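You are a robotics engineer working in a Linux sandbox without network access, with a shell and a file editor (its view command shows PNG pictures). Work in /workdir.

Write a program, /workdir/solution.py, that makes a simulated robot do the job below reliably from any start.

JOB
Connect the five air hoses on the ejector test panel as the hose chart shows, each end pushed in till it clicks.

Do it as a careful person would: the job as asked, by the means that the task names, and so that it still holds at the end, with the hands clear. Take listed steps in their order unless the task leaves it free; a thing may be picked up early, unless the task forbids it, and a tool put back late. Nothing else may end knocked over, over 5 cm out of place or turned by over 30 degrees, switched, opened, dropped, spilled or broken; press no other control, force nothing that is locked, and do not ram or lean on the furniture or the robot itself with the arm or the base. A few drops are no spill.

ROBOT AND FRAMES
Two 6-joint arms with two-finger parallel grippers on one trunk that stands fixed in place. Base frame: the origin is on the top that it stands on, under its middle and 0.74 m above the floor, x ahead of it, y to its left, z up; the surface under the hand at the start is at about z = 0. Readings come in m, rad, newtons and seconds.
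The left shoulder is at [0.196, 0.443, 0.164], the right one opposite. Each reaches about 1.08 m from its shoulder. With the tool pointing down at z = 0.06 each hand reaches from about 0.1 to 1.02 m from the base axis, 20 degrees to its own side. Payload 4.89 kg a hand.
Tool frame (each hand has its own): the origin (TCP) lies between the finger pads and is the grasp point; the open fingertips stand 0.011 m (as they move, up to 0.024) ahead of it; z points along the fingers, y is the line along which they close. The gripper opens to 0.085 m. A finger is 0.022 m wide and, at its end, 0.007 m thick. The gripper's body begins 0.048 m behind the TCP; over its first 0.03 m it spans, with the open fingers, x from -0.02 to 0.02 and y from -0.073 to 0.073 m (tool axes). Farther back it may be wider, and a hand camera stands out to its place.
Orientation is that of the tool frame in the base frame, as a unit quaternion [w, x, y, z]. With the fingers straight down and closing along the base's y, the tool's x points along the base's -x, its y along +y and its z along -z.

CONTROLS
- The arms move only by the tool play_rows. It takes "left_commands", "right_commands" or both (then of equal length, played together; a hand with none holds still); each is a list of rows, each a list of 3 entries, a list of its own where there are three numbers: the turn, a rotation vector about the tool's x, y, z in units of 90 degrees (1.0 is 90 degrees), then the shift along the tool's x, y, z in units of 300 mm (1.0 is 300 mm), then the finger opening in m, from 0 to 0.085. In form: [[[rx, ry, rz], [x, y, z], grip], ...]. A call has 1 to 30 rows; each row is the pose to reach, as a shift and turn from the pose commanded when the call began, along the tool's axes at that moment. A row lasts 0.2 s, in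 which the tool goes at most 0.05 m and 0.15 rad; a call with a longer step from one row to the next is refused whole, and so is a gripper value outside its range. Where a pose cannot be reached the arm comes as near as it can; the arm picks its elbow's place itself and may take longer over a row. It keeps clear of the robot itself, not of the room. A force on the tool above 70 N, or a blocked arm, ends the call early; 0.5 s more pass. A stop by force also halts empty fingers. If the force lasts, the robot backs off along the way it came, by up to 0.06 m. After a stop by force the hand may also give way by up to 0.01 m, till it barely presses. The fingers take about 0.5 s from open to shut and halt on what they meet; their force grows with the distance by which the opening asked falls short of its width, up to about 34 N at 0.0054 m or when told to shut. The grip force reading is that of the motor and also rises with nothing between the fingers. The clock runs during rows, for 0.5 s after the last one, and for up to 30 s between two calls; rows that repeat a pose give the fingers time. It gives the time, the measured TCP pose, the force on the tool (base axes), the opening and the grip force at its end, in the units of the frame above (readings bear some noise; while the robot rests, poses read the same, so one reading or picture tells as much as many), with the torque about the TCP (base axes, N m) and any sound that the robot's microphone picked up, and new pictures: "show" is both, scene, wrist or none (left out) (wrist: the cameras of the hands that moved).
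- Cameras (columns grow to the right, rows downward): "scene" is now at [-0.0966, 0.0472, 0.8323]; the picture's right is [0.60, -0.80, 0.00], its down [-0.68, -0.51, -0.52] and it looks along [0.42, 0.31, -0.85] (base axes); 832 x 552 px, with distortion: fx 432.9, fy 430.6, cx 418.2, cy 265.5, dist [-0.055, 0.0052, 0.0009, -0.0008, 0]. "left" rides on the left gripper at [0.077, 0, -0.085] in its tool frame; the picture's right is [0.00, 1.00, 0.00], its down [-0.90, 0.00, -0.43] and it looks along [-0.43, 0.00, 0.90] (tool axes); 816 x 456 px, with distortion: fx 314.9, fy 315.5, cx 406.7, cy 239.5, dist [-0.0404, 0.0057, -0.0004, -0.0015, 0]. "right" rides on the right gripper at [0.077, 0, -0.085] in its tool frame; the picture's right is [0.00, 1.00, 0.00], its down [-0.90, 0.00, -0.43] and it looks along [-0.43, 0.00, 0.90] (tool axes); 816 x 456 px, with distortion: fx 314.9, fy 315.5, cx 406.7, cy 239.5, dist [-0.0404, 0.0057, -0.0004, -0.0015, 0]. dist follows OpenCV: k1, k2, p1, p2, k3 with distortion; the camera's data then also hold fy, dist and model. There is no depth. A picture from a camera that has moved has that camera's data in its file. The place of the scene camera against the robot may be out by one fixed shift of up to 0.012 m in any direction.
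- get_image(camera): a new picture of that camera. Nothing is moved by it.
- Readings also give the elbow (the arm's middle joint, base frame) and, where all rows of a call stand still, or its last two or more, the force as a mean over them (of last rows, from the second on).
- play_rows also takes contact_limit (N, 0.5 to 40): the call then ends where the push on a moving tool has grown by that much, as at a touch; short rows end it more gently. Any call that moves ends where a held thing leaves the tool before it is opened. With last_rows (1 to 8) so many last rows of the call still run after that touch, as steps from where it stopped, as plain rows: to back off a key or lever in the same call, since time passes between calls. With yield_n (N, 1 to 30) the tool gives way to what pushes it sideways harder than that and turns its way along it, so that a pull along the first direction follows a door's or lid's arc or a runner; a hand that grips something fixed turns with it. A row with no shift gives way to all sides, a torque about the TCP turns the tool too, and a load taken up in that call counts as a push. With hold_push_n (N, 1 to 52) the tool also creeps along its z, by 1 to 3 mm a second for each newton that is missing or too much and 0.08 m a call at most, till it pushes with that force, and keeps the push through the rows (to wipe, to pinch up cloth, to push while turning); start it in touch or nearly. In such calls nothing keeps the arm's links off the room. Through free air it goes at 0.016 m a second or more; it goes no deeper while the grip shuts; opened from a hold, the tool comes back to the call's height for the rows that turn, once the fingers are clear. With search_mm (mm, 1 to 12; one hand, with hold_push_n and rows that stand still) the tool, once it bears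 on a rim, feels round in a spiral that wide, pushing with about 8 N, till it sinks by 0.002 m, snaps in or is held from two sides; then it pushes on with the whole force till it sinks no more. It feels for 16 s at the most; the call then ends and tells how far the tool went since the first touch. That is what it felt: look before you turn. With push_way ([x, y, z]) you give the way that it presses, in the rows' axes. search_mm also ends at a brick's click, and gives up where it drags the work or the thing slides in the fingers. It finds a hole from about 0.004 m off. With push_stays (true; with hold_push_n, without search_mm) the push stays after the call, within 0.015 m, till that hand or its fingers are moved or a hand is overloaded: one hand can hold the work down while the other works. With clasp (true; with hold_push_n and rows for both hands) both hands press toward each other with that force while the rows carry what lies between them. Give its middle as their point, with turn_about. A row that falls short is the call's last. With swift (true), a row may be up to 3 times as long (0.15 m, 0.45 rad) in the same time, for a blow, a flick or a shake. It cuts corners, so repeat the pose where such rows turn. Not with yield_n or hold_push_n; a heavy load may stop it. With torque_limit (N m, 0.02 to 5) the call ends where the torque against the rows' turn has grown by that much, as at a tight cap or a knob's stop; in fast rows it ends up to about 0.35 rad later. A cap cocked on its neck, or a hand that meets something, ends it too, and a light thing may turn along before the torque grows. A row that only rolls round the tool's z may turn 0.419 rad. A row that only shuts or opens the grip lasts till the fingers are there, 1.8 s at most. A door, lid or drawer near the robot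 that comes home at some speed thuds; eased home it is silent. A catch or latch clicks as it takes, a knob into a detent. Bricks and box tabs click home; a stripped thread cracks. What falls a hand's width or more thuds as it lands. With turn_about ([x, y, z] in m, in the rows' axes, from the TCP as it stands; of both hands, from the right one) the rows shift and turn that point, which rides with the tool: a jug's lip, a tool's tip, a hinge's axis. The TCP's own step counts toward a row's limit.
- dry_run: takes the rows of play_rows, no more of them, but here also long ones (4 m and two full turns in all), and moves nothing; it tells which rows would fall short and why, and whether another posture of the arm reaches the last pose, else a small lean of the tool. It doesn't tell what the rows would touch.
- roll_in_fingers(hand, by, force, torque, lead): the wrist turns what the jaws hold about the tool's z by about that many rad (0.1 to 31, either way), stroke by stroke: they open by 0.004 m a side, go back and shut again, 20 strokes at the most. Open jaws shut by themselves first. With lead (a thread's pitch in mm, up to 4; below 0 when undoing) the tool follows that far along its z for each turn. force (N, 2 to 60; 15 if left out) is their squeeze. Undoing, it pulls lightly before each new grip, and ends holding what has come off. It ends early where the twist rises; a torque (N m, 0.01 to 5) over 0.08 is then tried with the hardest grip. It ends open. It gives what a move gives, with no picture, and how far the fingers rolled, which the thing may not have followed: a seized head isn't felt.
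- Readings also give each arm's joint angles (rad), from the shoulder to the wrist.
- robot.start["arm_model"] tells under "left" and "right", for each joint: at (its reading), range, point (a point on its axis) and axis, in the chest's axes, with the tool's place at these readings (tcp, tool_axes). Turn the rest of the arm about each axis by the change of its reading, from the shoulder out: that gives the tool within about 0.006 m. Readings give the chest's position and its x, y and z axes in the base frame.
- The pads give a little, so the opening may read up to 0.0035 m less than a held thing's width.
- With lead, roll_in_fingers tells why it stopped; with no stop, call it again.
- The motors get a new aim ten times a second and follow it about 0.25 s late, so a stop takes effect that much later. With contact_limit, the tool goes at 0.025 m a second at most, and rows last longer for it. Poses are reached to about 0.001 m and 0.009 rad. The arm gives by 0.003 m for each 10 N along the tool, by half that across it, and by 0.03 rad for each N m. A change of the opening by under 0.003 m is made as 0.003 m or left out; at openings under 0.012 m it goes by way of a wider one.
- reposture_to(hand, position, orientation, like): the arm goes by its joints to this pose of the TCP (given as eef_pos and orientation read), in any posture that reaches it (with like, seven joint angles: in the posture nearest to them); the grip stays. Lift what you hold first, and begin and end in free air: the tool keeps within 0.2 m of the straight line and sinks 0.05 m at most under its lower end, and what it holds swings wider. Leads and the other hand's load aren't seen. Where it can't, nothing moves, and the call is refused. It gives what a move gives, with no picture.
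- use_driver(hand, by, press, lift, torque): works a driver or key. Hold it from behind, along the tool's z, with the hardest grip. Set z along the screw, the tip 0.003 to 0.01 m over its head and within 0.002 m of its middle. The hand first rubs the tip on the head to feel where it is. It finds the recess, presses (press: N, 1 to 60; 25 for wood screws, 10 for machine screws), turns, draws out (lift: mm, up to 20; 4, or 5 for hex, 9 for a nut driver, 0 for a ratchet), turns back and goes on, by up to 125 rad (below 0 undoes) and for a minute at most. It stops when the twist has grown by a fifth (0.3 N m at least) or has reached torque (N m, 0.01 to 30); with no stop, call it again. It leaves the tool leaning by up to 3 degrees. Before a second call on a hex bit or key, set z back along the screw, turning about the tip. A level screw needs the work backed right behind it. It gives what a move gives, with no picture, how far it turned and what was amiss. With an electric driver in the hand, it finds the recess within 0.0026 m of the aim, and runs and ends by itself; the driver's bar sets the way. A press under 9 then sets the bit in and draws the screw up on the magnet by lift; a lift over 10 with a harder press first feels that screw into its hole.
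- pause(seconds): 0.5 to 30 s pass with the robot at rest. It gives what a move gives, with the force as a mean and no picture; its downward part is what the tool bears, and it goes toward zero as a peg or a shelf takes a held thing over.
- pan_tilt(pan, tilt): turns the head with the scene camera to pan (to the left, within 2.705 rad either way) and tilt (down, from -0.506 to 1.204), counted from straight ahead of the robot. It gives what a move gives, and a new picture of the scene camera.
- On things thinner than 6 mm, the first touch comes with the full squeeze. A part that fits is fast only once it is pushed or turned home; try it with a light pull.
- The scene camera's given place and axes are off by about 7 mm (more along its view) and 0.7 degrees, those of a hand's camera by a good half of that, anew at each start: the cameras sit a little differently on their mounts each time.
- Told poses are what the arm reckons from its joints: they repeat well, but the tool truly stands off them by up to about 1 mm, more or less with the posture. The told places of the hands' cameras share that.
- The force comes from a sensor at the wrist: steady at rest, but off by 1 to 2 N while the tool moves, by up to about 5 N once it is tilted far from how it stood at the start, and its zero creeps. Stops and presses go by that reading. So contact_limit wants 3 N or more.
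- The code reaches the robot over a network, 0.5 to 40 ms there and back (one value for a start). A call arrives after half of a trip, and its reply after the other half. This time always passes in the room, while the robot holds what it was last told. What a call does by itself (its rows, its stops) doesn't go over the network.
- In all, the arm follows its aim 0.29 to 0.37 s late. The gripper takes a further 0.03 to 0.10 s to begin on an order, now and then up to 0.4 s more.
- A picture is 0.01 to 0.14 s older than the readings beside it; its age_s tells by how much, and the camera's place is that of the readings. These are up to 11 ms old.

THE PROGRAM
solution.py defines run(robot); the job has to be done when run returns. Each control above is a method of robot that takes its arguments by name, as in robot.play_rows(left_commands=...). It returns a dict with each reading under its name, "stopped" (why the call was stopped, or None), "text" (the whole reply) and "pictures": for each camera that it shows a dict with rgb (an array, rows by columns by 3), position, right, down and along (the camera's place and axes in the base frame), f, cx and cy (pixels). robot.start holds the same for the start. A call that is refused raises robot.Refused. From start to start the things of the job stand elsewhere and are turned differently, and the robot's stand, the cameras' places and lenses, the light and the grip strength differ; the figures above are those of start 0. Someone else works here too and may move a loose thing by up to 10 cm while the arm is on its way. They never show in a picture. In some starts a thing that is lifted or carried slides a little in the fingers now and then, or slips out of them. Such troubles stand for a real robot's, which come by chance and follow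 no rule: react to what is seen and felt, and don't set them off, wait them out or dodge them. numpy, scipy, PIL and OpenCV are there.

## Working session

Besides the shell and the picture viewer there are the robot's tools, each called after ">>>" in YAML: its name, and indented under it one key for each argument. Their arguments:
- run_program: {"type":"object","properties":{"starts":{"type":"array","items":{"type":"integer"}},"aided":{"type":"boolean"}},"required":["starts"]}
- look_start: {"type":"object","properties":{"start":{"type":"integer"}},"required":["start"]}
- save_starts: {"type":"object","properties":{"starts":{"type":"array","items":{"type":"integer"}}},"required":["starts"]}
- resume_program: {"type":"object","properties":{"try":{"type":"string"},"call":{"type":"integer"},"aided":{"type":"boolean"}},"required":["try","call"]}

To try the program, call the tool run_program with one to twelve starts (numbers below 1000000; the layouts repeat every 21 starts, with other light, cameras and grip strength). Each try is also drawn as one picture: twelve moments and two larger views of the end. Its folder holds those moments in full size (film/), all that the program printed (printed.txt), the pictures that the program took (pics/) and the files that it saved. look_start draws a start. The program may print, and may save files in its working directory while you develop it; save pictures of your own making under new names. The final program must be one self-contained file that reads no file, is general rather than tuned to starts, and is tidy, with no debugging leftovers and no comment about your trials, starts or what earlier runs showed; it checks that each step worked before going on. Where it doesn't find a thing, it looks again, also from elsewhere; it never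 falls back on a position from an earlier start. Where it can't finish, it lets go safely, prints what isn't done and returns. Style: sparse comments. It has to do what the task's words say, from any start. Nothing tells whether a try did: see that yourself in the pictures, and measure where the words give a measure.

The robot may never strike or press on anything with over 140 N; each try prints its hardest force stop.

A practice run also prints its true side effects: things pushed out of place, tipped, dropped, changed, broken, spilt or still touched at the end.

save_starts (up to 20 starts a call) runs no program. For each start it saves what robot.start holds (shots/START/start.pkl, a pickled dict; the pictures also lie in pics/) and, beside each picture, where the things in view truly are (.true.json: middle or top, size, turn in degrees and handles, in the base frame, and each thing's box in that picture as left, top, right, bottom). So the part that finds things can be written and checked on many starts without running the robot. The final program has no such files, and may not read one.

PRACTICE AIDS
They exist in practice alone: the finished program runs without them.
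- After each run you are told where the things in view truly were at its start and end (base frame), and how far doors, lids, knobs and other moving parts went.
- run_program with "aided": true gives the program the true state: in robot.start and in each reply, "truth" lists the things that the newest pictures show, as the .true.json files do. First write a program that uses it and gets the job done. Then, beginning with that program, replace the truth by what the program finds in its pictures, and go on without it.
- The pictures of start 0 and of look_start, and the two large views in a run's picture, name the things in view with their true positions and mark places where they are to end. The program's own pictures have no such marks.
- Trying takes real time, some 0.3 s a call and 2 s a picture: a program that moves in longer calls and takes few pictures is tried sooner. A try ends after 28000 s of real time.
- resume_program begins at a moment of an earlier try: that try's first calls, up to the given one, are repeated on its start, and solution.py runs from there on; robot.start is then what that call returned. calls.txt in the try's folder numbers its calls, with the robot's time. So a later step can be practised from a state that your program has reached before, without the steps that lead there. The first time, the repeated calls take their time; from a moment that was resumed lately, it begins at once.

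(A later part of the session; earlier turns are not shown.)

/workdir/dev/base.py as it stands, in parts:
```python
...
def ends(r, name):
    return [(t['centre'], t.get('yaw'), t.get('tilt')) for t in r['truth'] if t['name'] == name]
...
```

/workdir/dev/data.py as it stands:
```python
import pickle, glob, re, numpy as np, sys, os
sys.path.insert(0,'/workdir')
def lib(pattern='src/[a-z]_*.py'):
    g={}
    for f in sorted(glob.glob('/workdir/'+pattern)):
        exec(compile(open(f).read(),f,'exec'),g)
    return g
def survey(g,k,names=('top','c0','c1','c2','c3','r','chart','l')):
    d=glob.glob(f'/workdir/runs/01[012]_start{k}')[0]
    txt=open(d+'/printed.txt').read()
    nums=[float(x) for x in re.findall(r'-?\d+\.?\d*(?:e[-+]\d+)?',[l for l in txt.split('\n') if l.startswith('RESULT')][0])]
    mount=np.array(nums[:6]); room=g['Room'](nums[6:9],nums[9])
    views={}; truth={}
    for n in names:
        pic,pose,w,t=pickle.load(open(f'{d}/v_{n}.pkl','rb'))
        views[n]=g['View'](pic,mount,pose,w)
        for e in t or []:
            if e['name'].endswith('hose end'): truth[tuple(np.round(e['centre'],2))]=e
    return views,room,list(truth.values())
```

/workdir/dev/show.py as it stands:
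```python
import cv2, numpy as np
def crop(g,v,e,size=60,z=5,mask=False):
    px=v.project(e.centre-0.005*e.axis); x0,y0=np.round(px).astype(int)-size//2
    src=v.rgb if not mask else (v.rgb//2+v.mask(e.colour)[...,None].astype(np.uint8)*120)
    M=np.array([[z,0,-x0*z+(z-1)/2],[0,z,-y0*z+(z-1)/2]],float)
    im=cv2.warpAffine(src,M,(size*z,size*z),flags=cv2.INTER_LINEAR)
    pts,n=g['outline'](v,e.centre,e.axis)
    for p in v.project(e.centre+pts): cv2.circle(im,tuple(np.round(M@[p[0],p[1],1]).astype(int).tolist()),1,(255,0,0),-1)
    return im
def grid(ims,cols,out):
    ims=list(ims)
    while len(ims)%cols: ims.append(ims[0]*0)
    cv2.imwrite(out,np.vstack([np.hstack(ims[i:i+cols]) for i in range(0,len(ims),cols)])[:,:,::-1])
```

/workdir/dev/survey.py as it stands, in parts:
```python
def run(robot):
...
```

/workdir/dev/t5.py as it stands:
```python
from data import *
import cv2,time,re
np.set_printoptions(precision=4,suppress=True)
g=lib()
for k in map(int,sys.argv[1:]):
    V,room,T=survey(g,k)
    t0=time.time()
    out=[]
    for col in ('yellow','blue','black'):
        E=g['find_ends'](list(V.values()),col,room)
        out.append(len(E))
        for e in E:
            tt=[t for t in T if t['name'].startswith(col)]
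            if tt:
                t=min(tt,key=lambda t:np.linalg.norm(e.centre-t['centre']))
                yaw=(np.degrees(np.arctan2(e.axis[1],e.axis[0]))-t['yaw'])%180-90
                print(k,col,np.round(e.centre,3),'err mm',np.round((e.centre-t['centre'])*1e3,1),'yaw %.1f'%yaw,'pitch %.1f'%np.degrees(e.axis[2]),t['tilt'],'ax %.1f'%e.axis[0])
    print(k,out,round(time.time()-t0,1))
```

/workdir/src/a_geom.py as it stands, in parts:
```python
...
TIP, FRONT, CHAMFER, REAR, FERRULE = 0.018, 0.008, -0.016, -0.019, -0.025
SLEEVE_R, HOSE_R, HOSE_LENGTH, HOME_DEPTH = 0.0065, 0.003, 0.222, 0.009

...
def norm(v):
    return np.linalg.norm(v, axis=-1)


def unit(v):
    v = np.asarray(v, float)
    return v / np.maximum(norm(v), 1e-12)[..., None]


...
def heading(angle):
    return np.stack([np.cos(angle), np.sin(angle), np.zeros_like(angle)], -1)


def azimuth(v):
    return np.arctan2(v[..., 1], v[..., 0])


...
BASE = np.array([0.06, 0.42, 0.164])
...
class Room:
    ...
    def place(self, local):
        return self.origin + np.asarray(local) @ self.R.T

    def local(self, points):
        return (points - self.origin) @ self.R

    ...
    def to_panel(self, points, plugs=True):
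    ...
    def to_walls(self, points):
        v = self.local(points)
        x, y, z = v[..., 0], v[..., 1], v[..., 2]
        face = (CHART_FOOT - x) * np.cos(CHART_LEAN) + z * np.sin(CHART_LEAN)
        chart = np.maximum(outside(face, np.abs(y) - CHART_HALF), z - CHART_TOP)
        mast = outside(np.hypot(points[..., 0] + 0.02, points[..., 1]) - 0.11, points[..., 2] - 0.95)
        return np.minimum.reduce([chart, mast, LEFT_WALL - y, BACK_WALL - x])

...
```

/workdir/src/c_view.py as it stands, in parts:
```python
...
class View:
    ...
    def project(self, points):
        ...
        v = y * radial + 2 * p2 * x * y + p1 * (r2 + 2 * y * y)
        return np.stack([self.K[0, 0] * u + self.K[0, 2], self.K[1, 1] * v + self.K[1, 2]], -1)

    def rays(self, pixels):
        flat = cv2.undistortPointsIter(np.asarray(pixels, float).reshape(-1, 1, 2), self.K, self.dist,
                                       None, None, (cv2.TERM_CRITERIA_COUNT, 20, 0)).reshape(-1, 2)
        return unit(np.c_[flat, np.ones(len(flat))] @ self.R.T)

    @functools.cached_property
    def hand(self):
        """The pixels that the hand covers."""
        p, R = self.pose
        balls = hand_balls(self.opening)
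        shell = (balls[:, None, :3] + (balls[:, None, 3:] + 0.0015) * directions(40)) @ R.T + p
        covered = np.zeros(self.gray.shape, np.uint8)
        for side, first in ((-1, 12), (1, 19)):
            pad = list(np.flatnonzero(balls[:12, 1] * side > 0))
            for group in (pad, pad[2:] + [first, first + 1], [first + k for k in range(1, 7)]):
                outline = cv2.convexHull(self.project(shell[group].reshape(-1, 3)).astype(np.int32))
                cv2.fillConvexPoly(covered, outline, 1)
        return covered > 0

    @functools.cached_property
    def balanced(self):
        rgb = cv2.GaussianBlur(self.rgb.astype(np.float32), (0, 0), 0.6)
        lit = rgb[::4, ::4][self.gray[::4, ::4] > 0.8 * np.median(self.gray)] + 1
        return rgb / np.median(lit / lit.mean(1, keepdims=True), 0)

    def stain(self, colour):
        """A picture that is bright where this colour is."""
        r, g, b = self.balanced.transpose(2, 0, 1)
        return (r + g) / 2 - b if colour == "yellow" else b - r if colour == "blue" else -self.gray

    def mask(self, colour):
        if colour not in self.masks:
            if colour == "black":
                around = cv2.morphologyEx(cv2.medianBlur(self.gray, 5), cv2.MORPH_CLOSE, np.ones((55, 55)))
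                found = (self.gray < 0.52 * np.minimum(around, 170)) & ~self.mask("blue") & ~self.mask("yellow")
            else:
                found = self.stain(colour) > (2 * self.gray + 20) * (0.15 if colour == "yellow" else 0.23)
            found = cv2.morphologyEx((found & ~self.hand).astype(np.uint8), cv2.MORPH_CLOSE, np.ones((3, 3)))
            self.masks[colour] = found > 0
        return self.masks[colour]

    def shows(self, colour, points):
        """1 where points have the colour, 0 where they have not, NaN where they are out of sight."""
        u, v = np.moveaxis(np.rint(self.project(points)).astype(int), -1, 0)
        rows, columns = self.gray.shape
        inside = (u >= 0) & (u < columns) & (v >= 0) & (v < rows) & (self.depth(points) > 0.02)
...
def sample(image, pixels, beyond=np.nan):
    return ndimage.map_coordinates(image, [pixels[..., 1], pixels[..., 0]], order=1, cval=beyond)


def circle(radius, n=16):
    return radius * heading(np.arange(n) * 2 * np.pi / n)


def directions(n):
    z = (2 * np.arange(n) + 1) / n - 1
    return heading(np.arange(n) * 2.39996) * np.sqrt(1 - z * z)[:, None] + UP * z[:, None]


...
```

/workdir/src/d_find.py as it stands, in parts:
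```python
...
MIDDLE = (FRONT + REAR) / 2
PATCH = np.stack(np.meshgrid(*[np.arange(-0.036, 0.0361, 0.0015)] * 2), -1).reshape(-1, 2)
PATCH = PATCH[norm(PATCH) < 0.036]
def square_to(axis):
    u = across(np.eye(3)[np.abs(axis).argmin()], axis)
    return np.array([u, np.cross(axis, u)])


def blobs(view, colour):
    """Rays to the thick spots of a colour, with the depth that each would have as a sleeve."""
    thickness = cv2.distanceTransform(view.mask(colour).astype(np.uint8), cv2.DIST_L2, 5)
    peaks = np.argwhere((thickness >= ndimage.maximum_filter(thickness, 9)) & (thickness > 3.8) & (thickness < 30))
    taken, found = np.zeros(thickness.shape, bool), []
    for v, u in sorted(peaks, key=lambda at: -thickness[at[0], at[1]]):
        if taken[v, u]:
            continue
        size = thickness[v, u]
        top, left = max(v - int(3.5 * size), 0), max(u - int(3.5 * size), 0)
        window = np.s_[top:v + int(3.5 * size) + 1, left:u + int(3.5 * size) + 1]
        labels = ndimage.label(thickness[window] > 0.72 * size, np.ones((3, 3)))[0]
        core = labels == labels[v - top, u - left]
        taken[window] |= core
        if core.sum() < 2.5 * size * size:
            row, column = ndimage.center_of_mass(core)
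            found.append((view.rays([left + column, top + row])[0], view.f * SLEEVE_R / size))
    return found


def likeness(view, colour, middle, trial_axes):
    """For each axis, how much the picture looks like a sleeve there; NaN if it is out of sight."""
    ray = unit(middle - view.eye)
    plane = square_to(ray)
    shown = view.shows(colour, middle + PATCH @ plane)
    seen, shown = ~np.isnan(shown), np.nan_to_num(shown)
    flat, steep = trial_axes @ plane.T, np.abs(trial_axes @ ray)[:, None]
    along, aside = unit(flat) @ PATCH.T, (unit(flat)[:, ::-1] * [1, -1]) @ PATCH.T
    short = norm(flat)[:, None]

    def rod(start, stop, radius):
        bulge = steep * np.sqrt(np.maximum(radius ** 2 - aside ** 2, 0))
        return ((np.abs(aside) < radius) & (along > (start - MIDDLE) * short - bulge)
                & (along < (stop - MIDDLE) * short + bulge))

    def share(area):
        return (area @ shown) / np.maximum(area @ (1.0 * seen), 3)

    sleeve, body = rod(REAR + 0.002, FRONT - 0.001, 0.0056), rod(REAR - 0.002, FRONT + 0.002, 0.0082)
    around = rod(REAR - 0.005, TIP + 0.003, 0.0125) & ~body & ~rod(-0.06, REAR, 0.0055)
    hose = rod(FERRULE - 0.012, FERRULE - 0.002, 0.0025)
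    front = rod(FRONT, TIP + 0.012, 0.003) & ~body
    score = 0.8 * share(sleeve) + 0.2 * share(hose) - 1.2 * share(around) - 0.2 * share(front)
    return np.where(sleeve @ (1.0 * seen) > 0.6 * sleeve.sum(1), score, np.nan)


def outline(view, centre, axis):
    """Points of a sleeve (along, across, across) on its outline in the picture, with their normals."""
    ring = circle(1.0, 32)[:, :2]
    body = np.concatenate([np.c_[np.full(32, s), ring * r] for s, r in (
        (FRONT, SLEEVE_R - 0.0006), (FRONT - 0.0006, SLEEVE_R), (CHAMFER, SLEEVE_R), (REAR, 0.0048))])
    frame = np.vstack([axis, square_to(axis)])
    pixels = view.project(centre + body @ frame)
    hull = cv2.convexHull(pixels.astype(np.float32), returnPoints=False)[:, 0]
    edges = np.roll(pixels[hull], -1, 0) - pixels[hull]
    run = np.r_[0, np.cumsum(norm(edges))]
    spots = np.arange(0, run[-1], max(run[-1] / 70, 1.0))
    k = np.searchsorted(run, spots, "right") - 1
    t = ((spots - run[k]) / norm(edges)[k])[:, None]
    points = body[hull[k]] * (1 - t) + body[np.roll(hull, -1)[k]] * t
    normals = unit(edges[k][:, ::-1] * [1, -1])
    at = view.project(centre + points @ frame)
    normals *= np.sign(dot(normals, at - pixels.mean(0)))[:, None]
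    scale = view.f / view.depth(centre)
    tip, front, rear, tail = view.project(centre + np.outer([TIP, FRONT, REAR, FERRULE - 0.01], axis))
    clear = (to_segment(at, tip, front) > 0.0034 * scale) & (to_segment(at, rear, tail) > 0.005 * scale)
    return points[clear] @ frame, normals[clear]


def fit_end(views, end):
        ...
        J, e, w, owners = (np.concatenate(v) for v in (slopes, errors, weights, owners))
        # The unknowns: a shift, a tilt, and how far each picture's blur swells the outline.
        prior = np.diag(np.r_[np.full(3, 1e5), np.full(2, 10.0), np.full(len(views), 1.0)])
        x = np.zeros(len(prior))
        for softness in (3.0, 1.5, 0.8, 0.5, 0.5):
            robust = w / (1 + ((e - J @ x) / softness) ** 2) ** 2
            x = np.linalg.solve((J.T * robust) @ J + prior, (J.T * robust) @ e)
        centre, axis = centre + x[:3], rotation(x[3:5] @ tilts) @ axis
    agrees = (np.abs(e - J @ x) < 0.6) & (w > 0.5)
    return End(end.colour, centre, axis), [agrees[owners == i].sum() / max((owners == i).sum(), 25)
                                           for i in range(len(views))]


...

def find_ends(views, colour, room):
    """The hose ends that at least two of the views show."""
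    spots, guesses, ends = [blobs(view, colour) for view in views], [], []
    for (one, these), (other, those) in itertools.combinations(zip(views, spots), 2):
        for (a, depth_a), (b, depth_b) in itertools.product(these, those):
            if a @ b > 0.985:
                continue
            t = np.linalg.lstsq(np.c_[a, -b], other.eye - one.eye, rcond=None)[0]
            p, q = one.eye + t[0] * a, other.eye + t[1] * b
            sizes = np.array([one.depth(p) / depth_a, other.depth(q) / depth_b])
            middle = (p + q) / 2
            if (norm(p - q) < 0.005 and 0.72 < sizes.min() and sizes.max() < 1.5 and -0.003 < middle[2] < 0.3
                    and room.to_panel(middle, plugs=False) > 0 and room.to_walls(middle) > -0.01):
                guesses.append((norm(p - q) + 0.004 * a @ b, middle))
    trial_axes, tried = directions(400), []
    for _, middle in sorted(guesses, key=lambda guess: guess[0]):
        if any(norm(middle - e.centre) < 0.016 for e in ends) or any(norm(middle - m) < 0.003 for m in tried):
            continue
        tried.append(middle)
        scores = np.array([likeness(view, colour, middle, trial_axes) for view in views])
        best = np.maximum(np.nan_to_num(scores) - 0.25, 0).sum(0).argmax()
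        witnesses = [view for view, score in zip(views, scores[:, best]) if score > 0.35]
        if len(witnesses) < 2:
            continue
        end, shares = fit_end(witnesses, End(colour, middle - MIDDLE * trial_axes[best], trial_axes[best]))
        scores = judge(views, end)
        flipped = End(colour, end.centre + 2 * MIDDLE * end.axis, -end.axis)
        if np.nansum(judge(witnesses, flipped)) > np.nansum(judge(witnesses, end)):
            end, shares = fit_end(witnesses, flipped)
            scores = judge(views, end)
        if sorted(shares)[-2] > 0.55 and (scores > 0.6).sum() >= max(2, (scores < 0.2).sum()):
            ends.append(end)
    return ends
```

View /workdir/dev/m1.png

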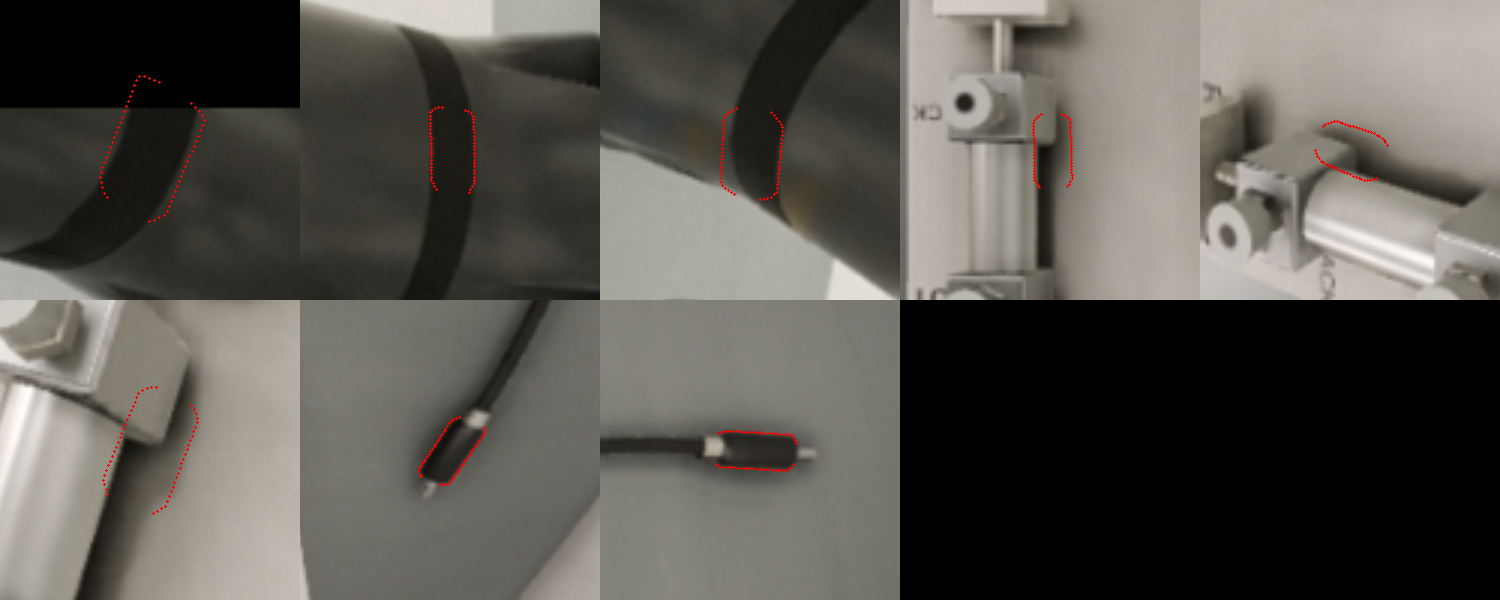

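View /workdir/dev/m2.png

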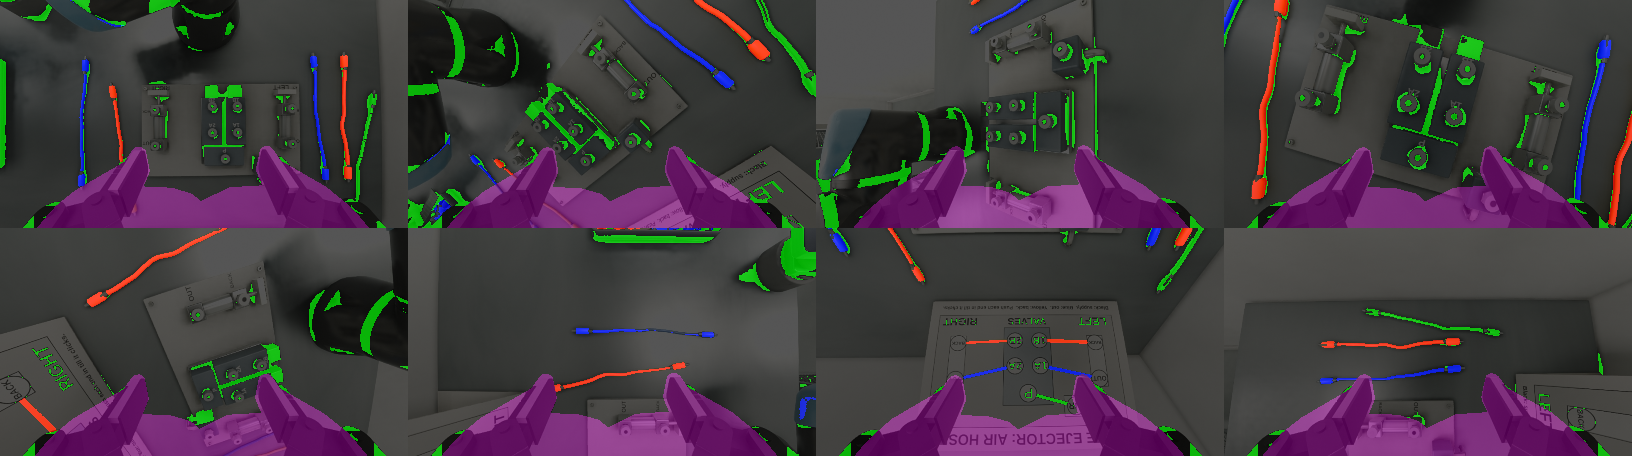

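```bash
cd /workdir && python3 - <<'E'
s=open('src/c_view.py').read()
s=s.replace('''            for group in (pad, pad[2:] + [first, first + 1], [first + k for k in range(1, 7)]):''','''            for group in (pad, pad[2:] + [first, first + 1], [first + 1, first + 2, first + 3]):''')
s=s.replace('''(balls[:, None, 3:] + 0.0015) * directions(40))''','''(1.15 * balls[:, None, 3:] + 0.001) * directions(40))''')
s=s.replace('''            if colour == "black":
                around = cv2.morphologyEx(cv2.medianBlur(self.gray, 5), cv2.MORPH_CLOSE, np.ones((55, 55)))
                found = (self.gray < 0.52 * np.minimum(around, 170)) & ~self.mask("blue") & ~self.mask("yellow")
''','''            if colour == "black":
                matt = cv2.morphologyEx(self.gray, cv2.MORPH_OPEN, np.ones((3, 3)))
                around = cv2.morphologyEx(matt, cv2.MORPH_CLOSE, np.ones((55, 55)))
                found = (matt < 0.55 * np.minimum(around, 170)) & ~self.mask("blue") & ~self.mask("yellow")
''')
s=s.replace('''        r, g, b = self.balanced.transpose(2, 0, 1)
''','''        r, g, b = self.balanced
''').replace('''        return rgb / np.median(lit / lit.mean(1, keepdims=True), 0)''','''        return cv2.split(rgb / np.median(lit / lit.mean(1, keepdims=True), 0))''')
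open('src/c_view.py','w').write(s)
s=open('src/d_find.py').read()
s=s.replace('''def find_ends(views''','''def has_metal(view, end):
    """Whether the ferrule or the stem shows bright beside a black sleeve."""
    def gray(places):
        points = end.centre + np.outer(places, end.axis)[:, None] + circle(0.0015, 5)[:, :2] @ square_to(end.axis)
        return sample(view.gray, view.project(points), 0.0)

    dark = np.median(gray(np.linspace(CHAMFER, FRONT, 9)))
    return max(gray([-0.021, -0.023]).max(), gray([0.012, 0.015]).max()) > 1.5 * dark + 35


def find_ends(views''')
s=s.replace('''                    and room.to_panel(middle, plugs=False) > 0 and room.to_walls(middle) > -0.01):''','''                    and room.to_panel(middle, plugs=False) > 0.002 and room.to_walls(middle) > -0.03
                    and norm((middle - BASE)[:2]) > 0.075):''')
s=s.replace('''        if sorted(shares)[-2] > 0.55 and (scores > 0.6).sum() >= max(2, (scores < 0.2).sum()):
            ends.append(end)
''','''        if (sorted(shares)[-2] > 0.65 and (scores > 0.6).sum() >= max(2, (scores < 0.2).sum())
                and all(norm(end.centre - e.centre) > 0.011 for e in ends)
                and (colour != "black" or sum(has_metal(view, end) for view in witnesses) >= 2)):
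            ends.append(end)
''')
open('src/d_find.py','w').write(s)
E
python3 dev/t5.py $(seq 0 20) | grep -v err | tr '\n' ';'
python3 - <<'E'
import sys; sys.path.insert(0,'dev')
from data import *
import cProfile,pstats
g=lib(); V,room,T=survey(g,3)
cProfile.run("[g['find_ends'](list(V.values()),c,room) for c in ('yellow','blue','black')]",'/tmp/p')
pstats.Stats('/tmp/p').sort_stats('cumtime').print_stats(14)
E
```

```text
0 [4, 4, 0] 7.1;1 [4, 3, 2] 6.5;2 [4, 4, 2] 8.1;3 [3, 4, 2] 5.6;4 [4, 4, 1] 4.9;5 [4, 4, 1] 8.0;6 [4, 4, 1] 5.5;7 [4, 3, 2] 11.1;8 [4, 4, 2] 7.7;9 [4, 4, 2] 7.2;10 [4, 4, 2] 7.9;11 [4, 4, 1] 4.6;12 [4, 4, 1] 6.4;13 [4, 4, 1] 4.6;14 [4, 4, 2] 5.4;15 [4, 4, 1] 6.3;16 [4, 4, 2] 6.4;17 [4, 4, 1] 8.0;18 [4, 4, 1] 9.1;19 [4, 4, 2] 9.5;20 [4, 3, 1] 9.4;Fri Dec 25 07:10:19 2026    /tmp/p

         1194747 function calls (1194491 primitive calls) in 6.961 seconds

   Ordered by: cumulative time
   List reduced from 247 to 14 due to restriction <14>

   ncalls  tottime  percall  cumtime  percall filename:lineno(function)
        1    0.000    0.000    6.961    6.961 {built-in method builtins.exec}
        1    0.000    0.000    6.961    6.961 <string>:1(<module>)
        3    0.148    0.049    6.961    2.320 /workdir/src/d_find.py:136(find_ends)
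      336    0.497    0.001    5.604    0.017 /workdir/src/d_find.py:36(likeness)
     2016    4.373    0.002    4.373    0.002 /workdir/src/d_find.py:46(rod)
     1344    0.536    0.000    0.536    0.000 /workdir/src/d_find.py:51(share)
       14    0.049    0.003    0.436    0.031 /workdir/src/d_find.py:85(fit_end)
       24    0.015    0.001    0.287    0.012 /workdir/src/d_find.py:16(blobs)
      240    0.026    0.000    0.161    0.001 /workdir/src/d_find.py:62(outline)
     2805    0.102    0.000    0.151    0.000 /workdir/src/c_view.py:24(project)
  616/600    0.013    0.000    0.150    0.000 /workdir/src/c_view.py:65(mask)
       64    0.021    0.000    0.110    0.002 /workdir/src/c_view.py:60(stain)
```

```bash
cd /workdir && python3 - <<'E'
s=open('src/d_find.py').read()
a=s.index('def likeness('); b=s.index('def outline(')
s=s[:a]+'''@functools.cache
def stencils():
    """Parts of PATCH (sleeve, hose, around, ahead) for sleeves at 48 turns and 10 slants."""
    turn, slant = np.divmod(np.arange(480), 10)
    way = heading(turn * np.pi / 24)[:, :2]
    along, aside = way @ PATCH.T, (way[:, ::-1] * [1, -1]) @ PATCH.T
    short, steep = np.cos(slant * np.pi / 18)[:, None], np.sin(slant * np.pi / 18)[:, None]

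    def rod(start, stop, radius):
        bulge = steep * np.sqrt(np.maximum(radius ** 2 - aside ** 2, 0))
        return ((np.abs(aside) < radius) & (along > (start - MIDDLE) * short - bulge)
                & (along < (stop - MIDDLE) * short + bulge))

    body = rod(REAR - 0.002, FRONT + 0.002, 0.0082)
    return np.array([rod(REAR + 0.002, FRONT - 0.001, 0.0056), rod(FERRULE - 0.012, FERRULE - 0.002, 0.0025),
                     rod(REAR - 0.005, TIP + 0.003, 0.0125) & ~body & ~rod(-0.06, REAR, 0.0055),
                     rod(FRONT, TIP + 0.012, 0.003) & ~body], np.float32)


def likeness(view, colour, middle, trial_axes):
    """For each axis, how much the picture looks like a sleeve there; NaN if it is out of sight."""
    ray = unit(middle - view.eye)
    plane, parts = square_to(ray), stencils()
    shown = view.shows(colour, middle + PATCH @ plane).astype(np.float32)
    seen = parts @ np.isfinite(shown).astype(np.float32)
    score = np.array([0.8, 0.2, -1.2, -0.2]) @ (parts @ np.nan_to_num(shown) / np.maximum(seen, 3))
    score[seen[0] < 0.6 * parts[0].sum(1)] = np.nan
    turn = np.rint(azimuth(trial_axes @ plane.T) * 24 / np.pi) % 48
    slant = np.rint(np.arcsin(np.minimum(np.abs(trial_axes @ ray), 1)) * 18 / np.pi)
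    return score[(10 * turn + slant).astype(int)]


'''+s[b:]
open('src/d_find.py','w').write(s)
E
cat > dev/t6.py <<'E'
from data import *
from show import *
np.set_printoptions(precision=2,suppress=True)
g=lib()
ims=[]
for k in (0,12,13,15,17,18,20):
  V,room,T=survey(g,k); vs=list(V.values())
  E=g['find_ends'](vs,'black',room)
  for t in T:
    if t['name'].startswith('black') and all(np.linalg.norm(e.centre-t['centre'])>0.01 for e in E):
      o=[u for u in T if u['name']==t['name'] and u is not t][0]
      e=g['End']('black',np.array(t['centre']),g['unit'](np.array(t['centre'])-o['centre']))
      sc=g['judge'](vs,e); w=[v for v,s in zip(vs,sc) if not np.isnan(s)]
      e,sh=g['fit_end'](w,e); print(k,e.centre,g['judge'](w,e),np.array(sh),[bool(g['has_metal'](v,e)) for v in w])
      for v in w: ims+=[crop(g,v,e,50,3,m) for m in (0,1)]
grid(ims,10,'dev/m1.png')
E
time python3 dev/t6.py
```

```text
0 [0.31 0.78 0.01] [0.8 1. ] [0.96 0.96] [True, True]
0 [0.57 0.82 0.01] [0.81 0.89] [0.93 0.96] [True, True]
12 [0.16 0.74 0.  ] [0.93 0.7 ] [0.93 0.98] [True, True]
13 [0.15 0.7  0.  ] [0.9 0.7] [0.93 1.  ] [True, True]
15 [0.08 0.77 0.01] [0.86 0.64] [0.93 0.98] [True, True]
15 [0.35 0.81 0.01] [0.8  0.74 0.83] [1.   0.73 0.98] [True, True, True]
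17 [0.25 0.7  0.01] [0.8 0.9] [1.   0.93] [True, True]
18 [0.32 0.72 0.01] [0.91 0.99] [0.98 1.  ] [True, True]
20 [0.27 0.8  0.01] [0.81 0.93] [1.   0.93] [True, True]
real	0m6.985s
user	0m9.925s
sys	0m0.141s
```

View /workdir/dev/m1.png

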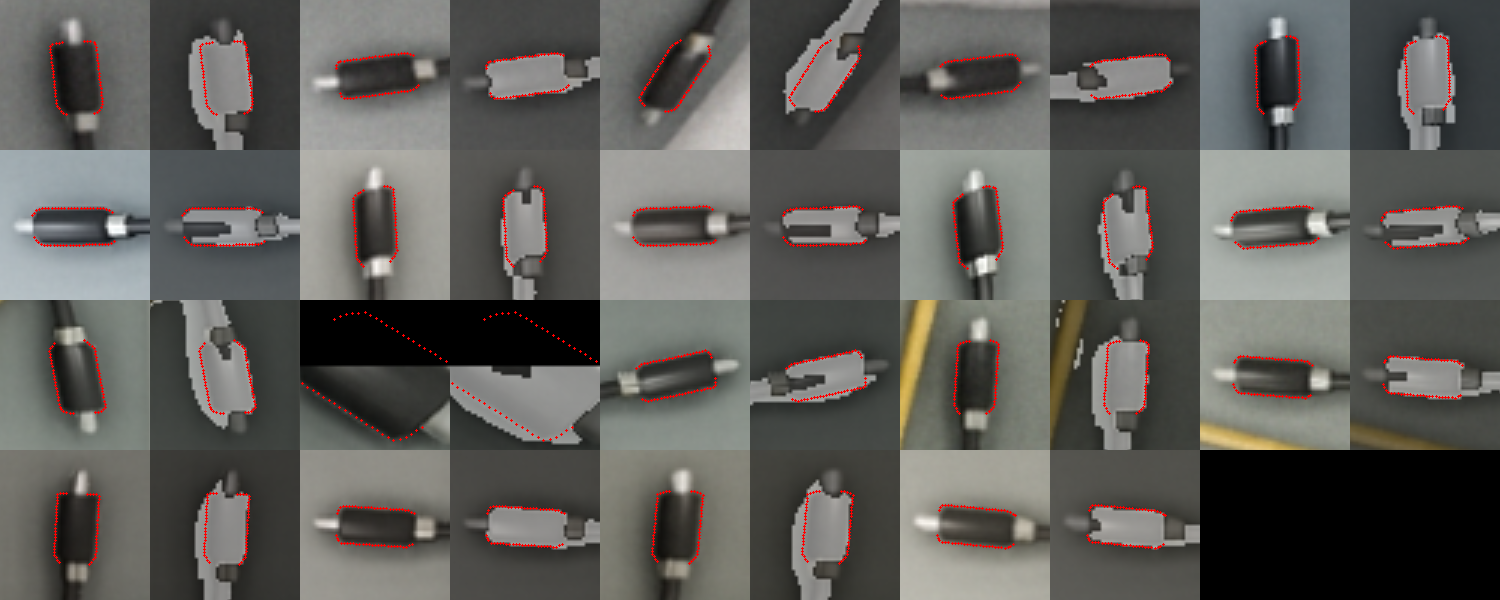

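```bash
cd /workdir && python3 - <<'E'
s=open('src/d_find.py').read()
a=s.index('def find_ends('); b=s.index('    trial_axes, tried = ')
s=s[:a]+'''def guess_sleeves(views, colour, room):
    """Places, best first, where a thick spot in one view meets the same colour in the others."""
    guesses, disc = [], PATCH[norm(PATCH) < 0.0065]
    for view in views:
        for ray, depth in blobs(view, colour):
            points = view.eye + np.outer(np.arange(0.65 * depth, 1.7 * depth, 0.002) / (ray @ view.R[:, 2]), ray)
            possible = ((points[:, 2] > 0.001) & (points[:, 2] < 0.25) & (room.to_panel(points, plugs=False) > 0.002)
                        & (room.to_walls(points) > -0.03) & (norm((points - BASE)[:, :2]) > 0.075))
            support = np.zeros(len(points))
            for other in views:
                toward = unit(points[len(points) // 2] - other.eye)
                if toward @ ray < 0.99 and possible.any():
                    support += np.nan_to_num(other.shows(colour, points[:, None] + disc @ square_to(toward))).mean(1)
            smooth = ndimage.gaussian_filter1d(support, 1.5) * possible
            peaks = np.flatnonzero((smooth >= ndimage.maximum_filter1d(smooth, 15)) & (support > 0.65) & possible)
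            guesses += [(smooth[k], points[k]) for k in peaks]
    return [place for _, place in sorted(guesses, key=lambda guess: -guess[0])]


def find_ends(views, colour, room):
    """The hose ends that at least two of the views show."""
    ends = []
'''+s[b:]
s=s.replace('''    ends = []
    trial_axes, tried = directions(400), []
    for _, middle in sorted(guesses, key=lambda guess: guess[0]):
''','''    trial_axes, tried, ends = directions(400), [], []
    for middle in guess_sleeves(views, colour, room):
''')
s=s.replace("if core.sum() < 2.5 * size * size:","if core.sum() < 3 * size * size:")
open('src/d_find.py','w').write(s)
s=open('src/c_view.py').read()
s=s.replace('''                found = (matt < 0.55 * np.minimum(around, 170)) & ~self.mask("blue") & ~self.mask("yellow")
''','''                found = (matt < 0.52 * np.minimum(around, 170)) & ~self.mask("blue") & ~self.mask("yellow")
''').replace('''            found = cv2.morphologyEx((found & ~self.hand).astype(np.uint8), cv2.MORPH_CLOSE, np.ones((3, 3)))
''','''            gloss = np.ones((5, 5) if colour == "black" else (3, 3))
            found = cv2.morphologyEx((found & ~self.hand).astype(np.uint8), cv2.MORPH_CLOSE, gloss)
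''')
open('src/c_view.py','w').write(s)
E
export OMP_NUM_THREADS=1; python3 dev/t5.py $(seq 0 20) > /tmp/o; grep -v err /tmp/o| tr '\n' ';'; python3 dev/t6.py
```

```text
0 [4, 4, 2] 4.5;1 [5, 3, 2] 4.5;2 [4, 4, 2] 4.6;3 [4, 4, 2] 4.8;4 [5, 4, 2] 4.3;5 [4, 4, 3] 4.7;6 [5, 3, 2] 4.2;7 [4, 4, 3] 5.0;8 [4, 4, 2] 4.7;9 [5, 4, 2] 4.6;10 [4, 4, 2] 5.0;11 [4, 4, 1] 3.7;12 [4, 4, 2] 4.9;13 [4, 4, 2] 3.2;14 [4, 4, 2] 4.2;15 [4, 4, 2] 4.5;16 [4, 4, 2] 4.1;17 [4, 4, 3] 4.2;18 [5, 4, 2] 5.5;19 [4, 4, 2] 4.1;20 [4, 4, 2] 6.1;Traceback (most recent call last):
  File "/workdir/dev/t6.py", line 16, in <module>
    grid(ims,10,'dev/m1.png')
    ~~~~^^^^^^^^^^^^^^^^^^^^^
  File "/workdir/dev/show.py", line 13, in grid
    cv2.imwrite(out,np.vstack([np.hstack(ims[i:i+cols]) for i in range(0,len(ims),cols)])[:,:,::-1])
                    ~~~~~~~~~^^^^^^^^^^^^^^^^^^^^^^^^^^^^^^^^^^^^^^^^^^^^^^^^^^^^^^^^^^^^
    return _nx.concatenate(arrs, 0, dtype=dtype, casting=casting)
           ~~~~~~~~~~~~~~~^^^^^^^^^^^^^^^^^^^^^^^^^^^^^^^^^^^^^^^
ValueError: need at least one array to concatenate
```

```bash
cd /workdir && cat > dev/t6.py <<'E'
from data import *
from show import *
np.set_printoptions(precision=2,suppress=True)
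g=lib()
ims=[]
for k,col in ((1,'yellow'),(4,'yellow'),(5,'black'),(6,'yellow'),(7,'black'),(9,'yellow'),(17,'black'),(18,'yellow')):
  V,room,T=survey(g,k)
  for e in g['find_ends'](list(V.values()),col,room):
    sc=g['judge'](list(V.values()),e); 
    if e.centre[2]>0.012 or e.centre[2]<0.003 or abs(e.axis[2])>0.15:
      print(k,np.round(e.centre*1e3),e.axis,sc,np.array(g['fit_end'](list(V.values()),e)[1]))
      for v,s in zip(V.values(),sc):
        if s>0.4: ims.append(crop(g,v,e,100,2))
grid(ims,8,'dev/m1.png')
E
python3 dev/t6.py
```

```text
5 [341. 352.  50.] [ 1.  0. -0.] [0.67 0.62 0.69 0.55 0.56  nan  nan  nan] [0.83 0.44 0.77 0.52 0.47 0.   0.   0.  ]
7 [341. 352.  48.] [ 1.    0.   -0.02] [0.75 0.62 0.69 0.55 0.64  nan  nan  nan] [0.87 0.49 0.79 0.67 0.44 0.   0.   0.  ]
17 [341. 352.  48.] [ 1.    0.01 -0.02] [0.81 0.58 0.6  0.62 0.59  nan  nan  nan] [0.85 0.47 0.75 0.7  0.44 0.   0.   0.  ]
18 [347. 642.   2.] [-0.82 -0.54  0.18] [0.63 0.63  nan 0.37 0.07  nan  nan 0.7 ] [0.56 0.02 0.   0.33 0.38 0.   0.   0.89]
```

View /workdir/dev/m1.png

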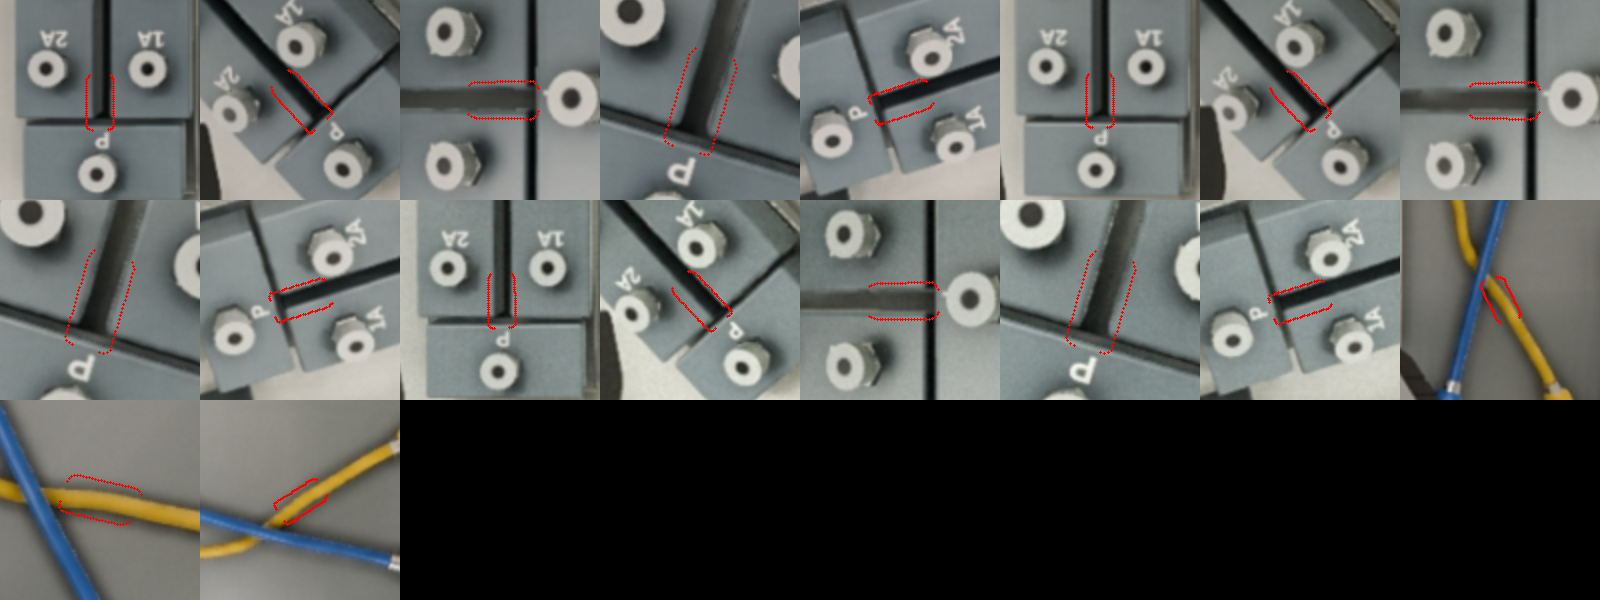

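```bash
cd /workdir && python3 - <<'E'
s=open('src/d_find.py').read()
s=s.replace('''    agrees = (np.abs(e - J @ x) < 0.6) & (w > 0.5)
''','''    agrees = (np.abs(e - J @ x) < 0.6) & (w > 0.5) & (np.abs(x[5 + owners]) < 1.3)
''')
s=s.replace('''                and all(norm(end.centre - e.centre) > 0.011 for e in ends)
''','''                and all(norm(end.centre - e.centre) > 0.011 for e in ends)
                and room.to_panel(end.centre, plugs=False) > 0.004
''')
s+='''

def arch(one, other, n=24):
    """The line that a hose would take between two ends."""
    a, b = one.centre + FERRULE * one.axis, other.centre + FERRULE * other.axis
    t = np.linspace(0, 1, 200)[:, None]
    for pull in np.arange(0.03, 0.2, 0.005):
        curve = ((1 - t) ** 3 * a + 3 * t * (1 - t) ** 2 * (a - pull * one.axis)
                 + 3 * t * t * (1 - t) * (b - pull * other.axis) + t ** 3 * b)
        run = np.r_[0, np.cumsum(norm(np.diff(curve, axis=0)))]
        if run[-1] > HOSE_LENGTH:
            break
    return curve[np.searchsorted(run, np.linspace(0, 0.999 * run[-1], n))]


def trace(views, one, other):
    """Follows the hose between two ends; gives its line and how much of that the pictures confirm."""
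    first = arch(one, other)
    gaps = [ndimage.gaussian_filter(ndimage.distance_transform_edt(~view.mask(one.colour)), 1) for view in views]
    step, n = max(HOSE_LENGTH, 0.0) / (len(first) - 1), len(first)

    def misfit(x, reach):
        nodes = np.vstack([first[0], x.reshape(-1, 3), first[-1]])
        padded = np.vstack([nodes[0] + step * one.axis, nodes, nodes[-1] + step * other.axis])
        off = [np.nan_to_num(sample(gap, view.project(nodes)) * view.depth(nodes) / view.f) * sight
               for view, gap, sight in zip(views, gaps, in_sight)]
        return np.r_[reach * np.tanh(np.concatenate(off) / reach), 0.7 * np.diff(padded, 2, axis=0).ravel(),
                     2 * (norm(np.diff(nodes, axis=0)) - step)]

    nodes = first
    for reach in (0.04, 0.015, 0.005):
        in_sight = [np.isfinite(view.shows(one.colour, nodes)) for view in views]
        x = least_squares(misfit, nodes[1:-1].ravel(), args=(reach,), diff_step=1e-4, max_nfev=12).x
        nodes = np.vstack([first[0], x.reshape(-1, 3), first[-1]])
    off = np.array([np.where(np.isfinite(view.shows(one.colour, nodes)), sample(gap, view.project(nodes)), np.nan)
                    for view, gap in zip(views, gaps)])
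    fine = np.stack([np.interp(np.linspace(0, n - 1, 3 * n), np.arange(n), v) for v in nodes.T], -1)
    return fine, (off < 2.5).sum() / max(np.isfinite(off).sum(), n)


def lying_hoses(views, room):
    """Points of the table that hoses cover."""
    grid = np.stack(np.meshgrid(np.arange(-0.38, 0.36, 0.002), np.arange(-0.49, 0.4, 0.002), [0.004]), -1)
    points = room.place(grid.reshape(-1, 3))
    points = points[(room.to_panel(points) > 0) & (room.to_walls(points) > 0)]
    covered = np.zeros(len(points), bool)
    for colour in ("yellow", "blue", "black"):
        shown = np.array([view.shows(colour, points) for view in views])
        covered |= (shown == 1).sum(0) >= np.maximum(2, 2 * (shown == 0).sum(0) + 1)
    return points[covered]
'''
s=s.replace("max(HOSE_LENGTH, 0.0)","HOSE_LENGTH")
open('src/d_find.py','w').write(s)
E
python3 dev/t5.py $(seq 0 20) > /tmp/o; grep -v err /tmp/o| tr '\n' ';'
cat > dev/t8.py <<'E'
from data import *
np.set_printoptions(precision=4,suppress=True)
g=lib()
# room corner line + table edge
import cv2
for k in (4,12):
    V,room,T=survey(g,k)
    cv2.imwrite(f'dev/m_w{k}.png',np.vstack([V['l'].rgb,V['chart'].rgb])[:,:,::-1])
E
python3 dev/t8.py
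```

```text
0 [4, 4, 2] 3.8;1 [4, 3, 2] 3.8;2 [4, 4, 2] 4.0;3 [4, 4, 1] 3.5;4 [4, 4, 2] 3.3;5 [4, 4, 2] 3.8;6 [4, 3, 2] 3.6;7 [4, 4, 2] 4.4;8 [4, 4, 2] 4.4;9 [4, 4, 2] 4.6;10 [4, 4, 2] 4.7;11 [4, 4, 1] 2.9;12 [4, 4, 2] 4.0;13 [4, 4, 2] 2.6;14 [4, 4, 2] 2.9;15 [4, 4, 2] 3.2;16 [4, 4, 2] 3.0;17 [4, 4, 2] 3.4;18 [4, 4, 2] 5.1;19 [4, 4, 2] 3.7;20 [4, 4, 2] 4.7;
```

View /workdir/dev/m_w12.png

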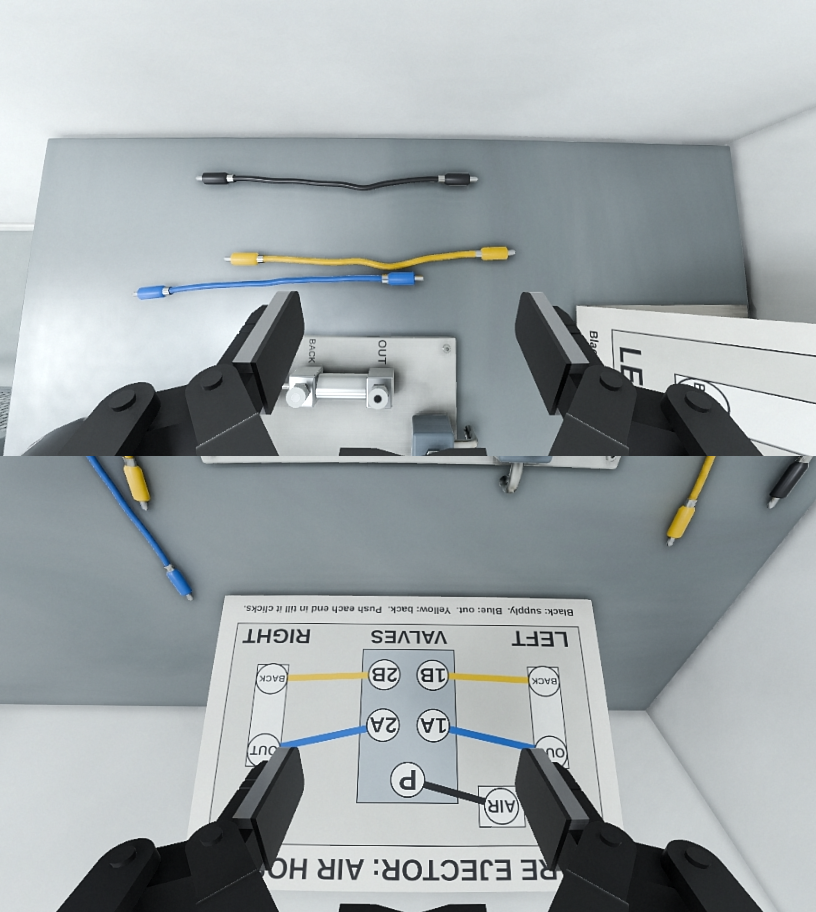

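```bash
cd /workdir && cat > dev/t8.py <<'E'
from data import *
np.set_printoptions(precision=4,suppress=True)
g=lib()
V,room,T=survey(g,12)
def hit(v,px,z=0):
    r=v.rays(px)[0]; return room.local(v.eye+r*(z-v.eye[2])/r[2])
print('edge',hit(V['l'],[400,139]),hit(V['l'],[49,139]),hit(V['l'],[730,147]),hit(V['chart'],[645,254]), hit(V['chart'],[100,250]))
print('skirting z=-.74,-.66',hit(V['l'],[20,232],-0.74),hit(V['l'],[20,226],-0.66))
a=V['l']; b=V['chart']
for pa,pb in (([800,108],[760,368]),([770,124],[720,328])):
    ra,rb=a.rays(pa)[0][:2],b.rays(pb)[0][:2]
    t=np.linalg.solve(np.c_[ra,-rb],(b.eye-a.eye)[:2]); print(room.local(np.r_[a.eye[:2]+t[0]*ra,0]))
print('chart foot',hit(b,[226,140]),hit(b,[591,143]))
import cv2
im=np.vstack([a.rgb[60:200,676:816],b.rgb[230:370,630:770]]); im=np.clip((im.astype(float)-150)*3,0,255).astype(np.uint8)
cv2.imwrite('dev/m1.png',cv2.resize(im,None,fx=3,fy=3)[:,:,::-1])
E
python3 dev/t8.py
```

```text
edge [-0.0096  0.3901 -0.0003] [-0.4143  0.3899 -0.0003] [ 0.3746  0.39   -0.0003] [ 0.3727  0.3898 -0.0003] [ 0.3757 -0.5049 -0.0003]
skirting z=-.74,-.66 [-1.385   0.3776 -0.7403] [-1.2851  0.3873 -0.6603]
[ 0.3156  0.3747 -0.0003]
[ 0.3299  0.3781 -0.0003]
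chart foot [ 0.1796 -0.2128 -0.0003] [ 0.178   0.2134 -0.0003]
```

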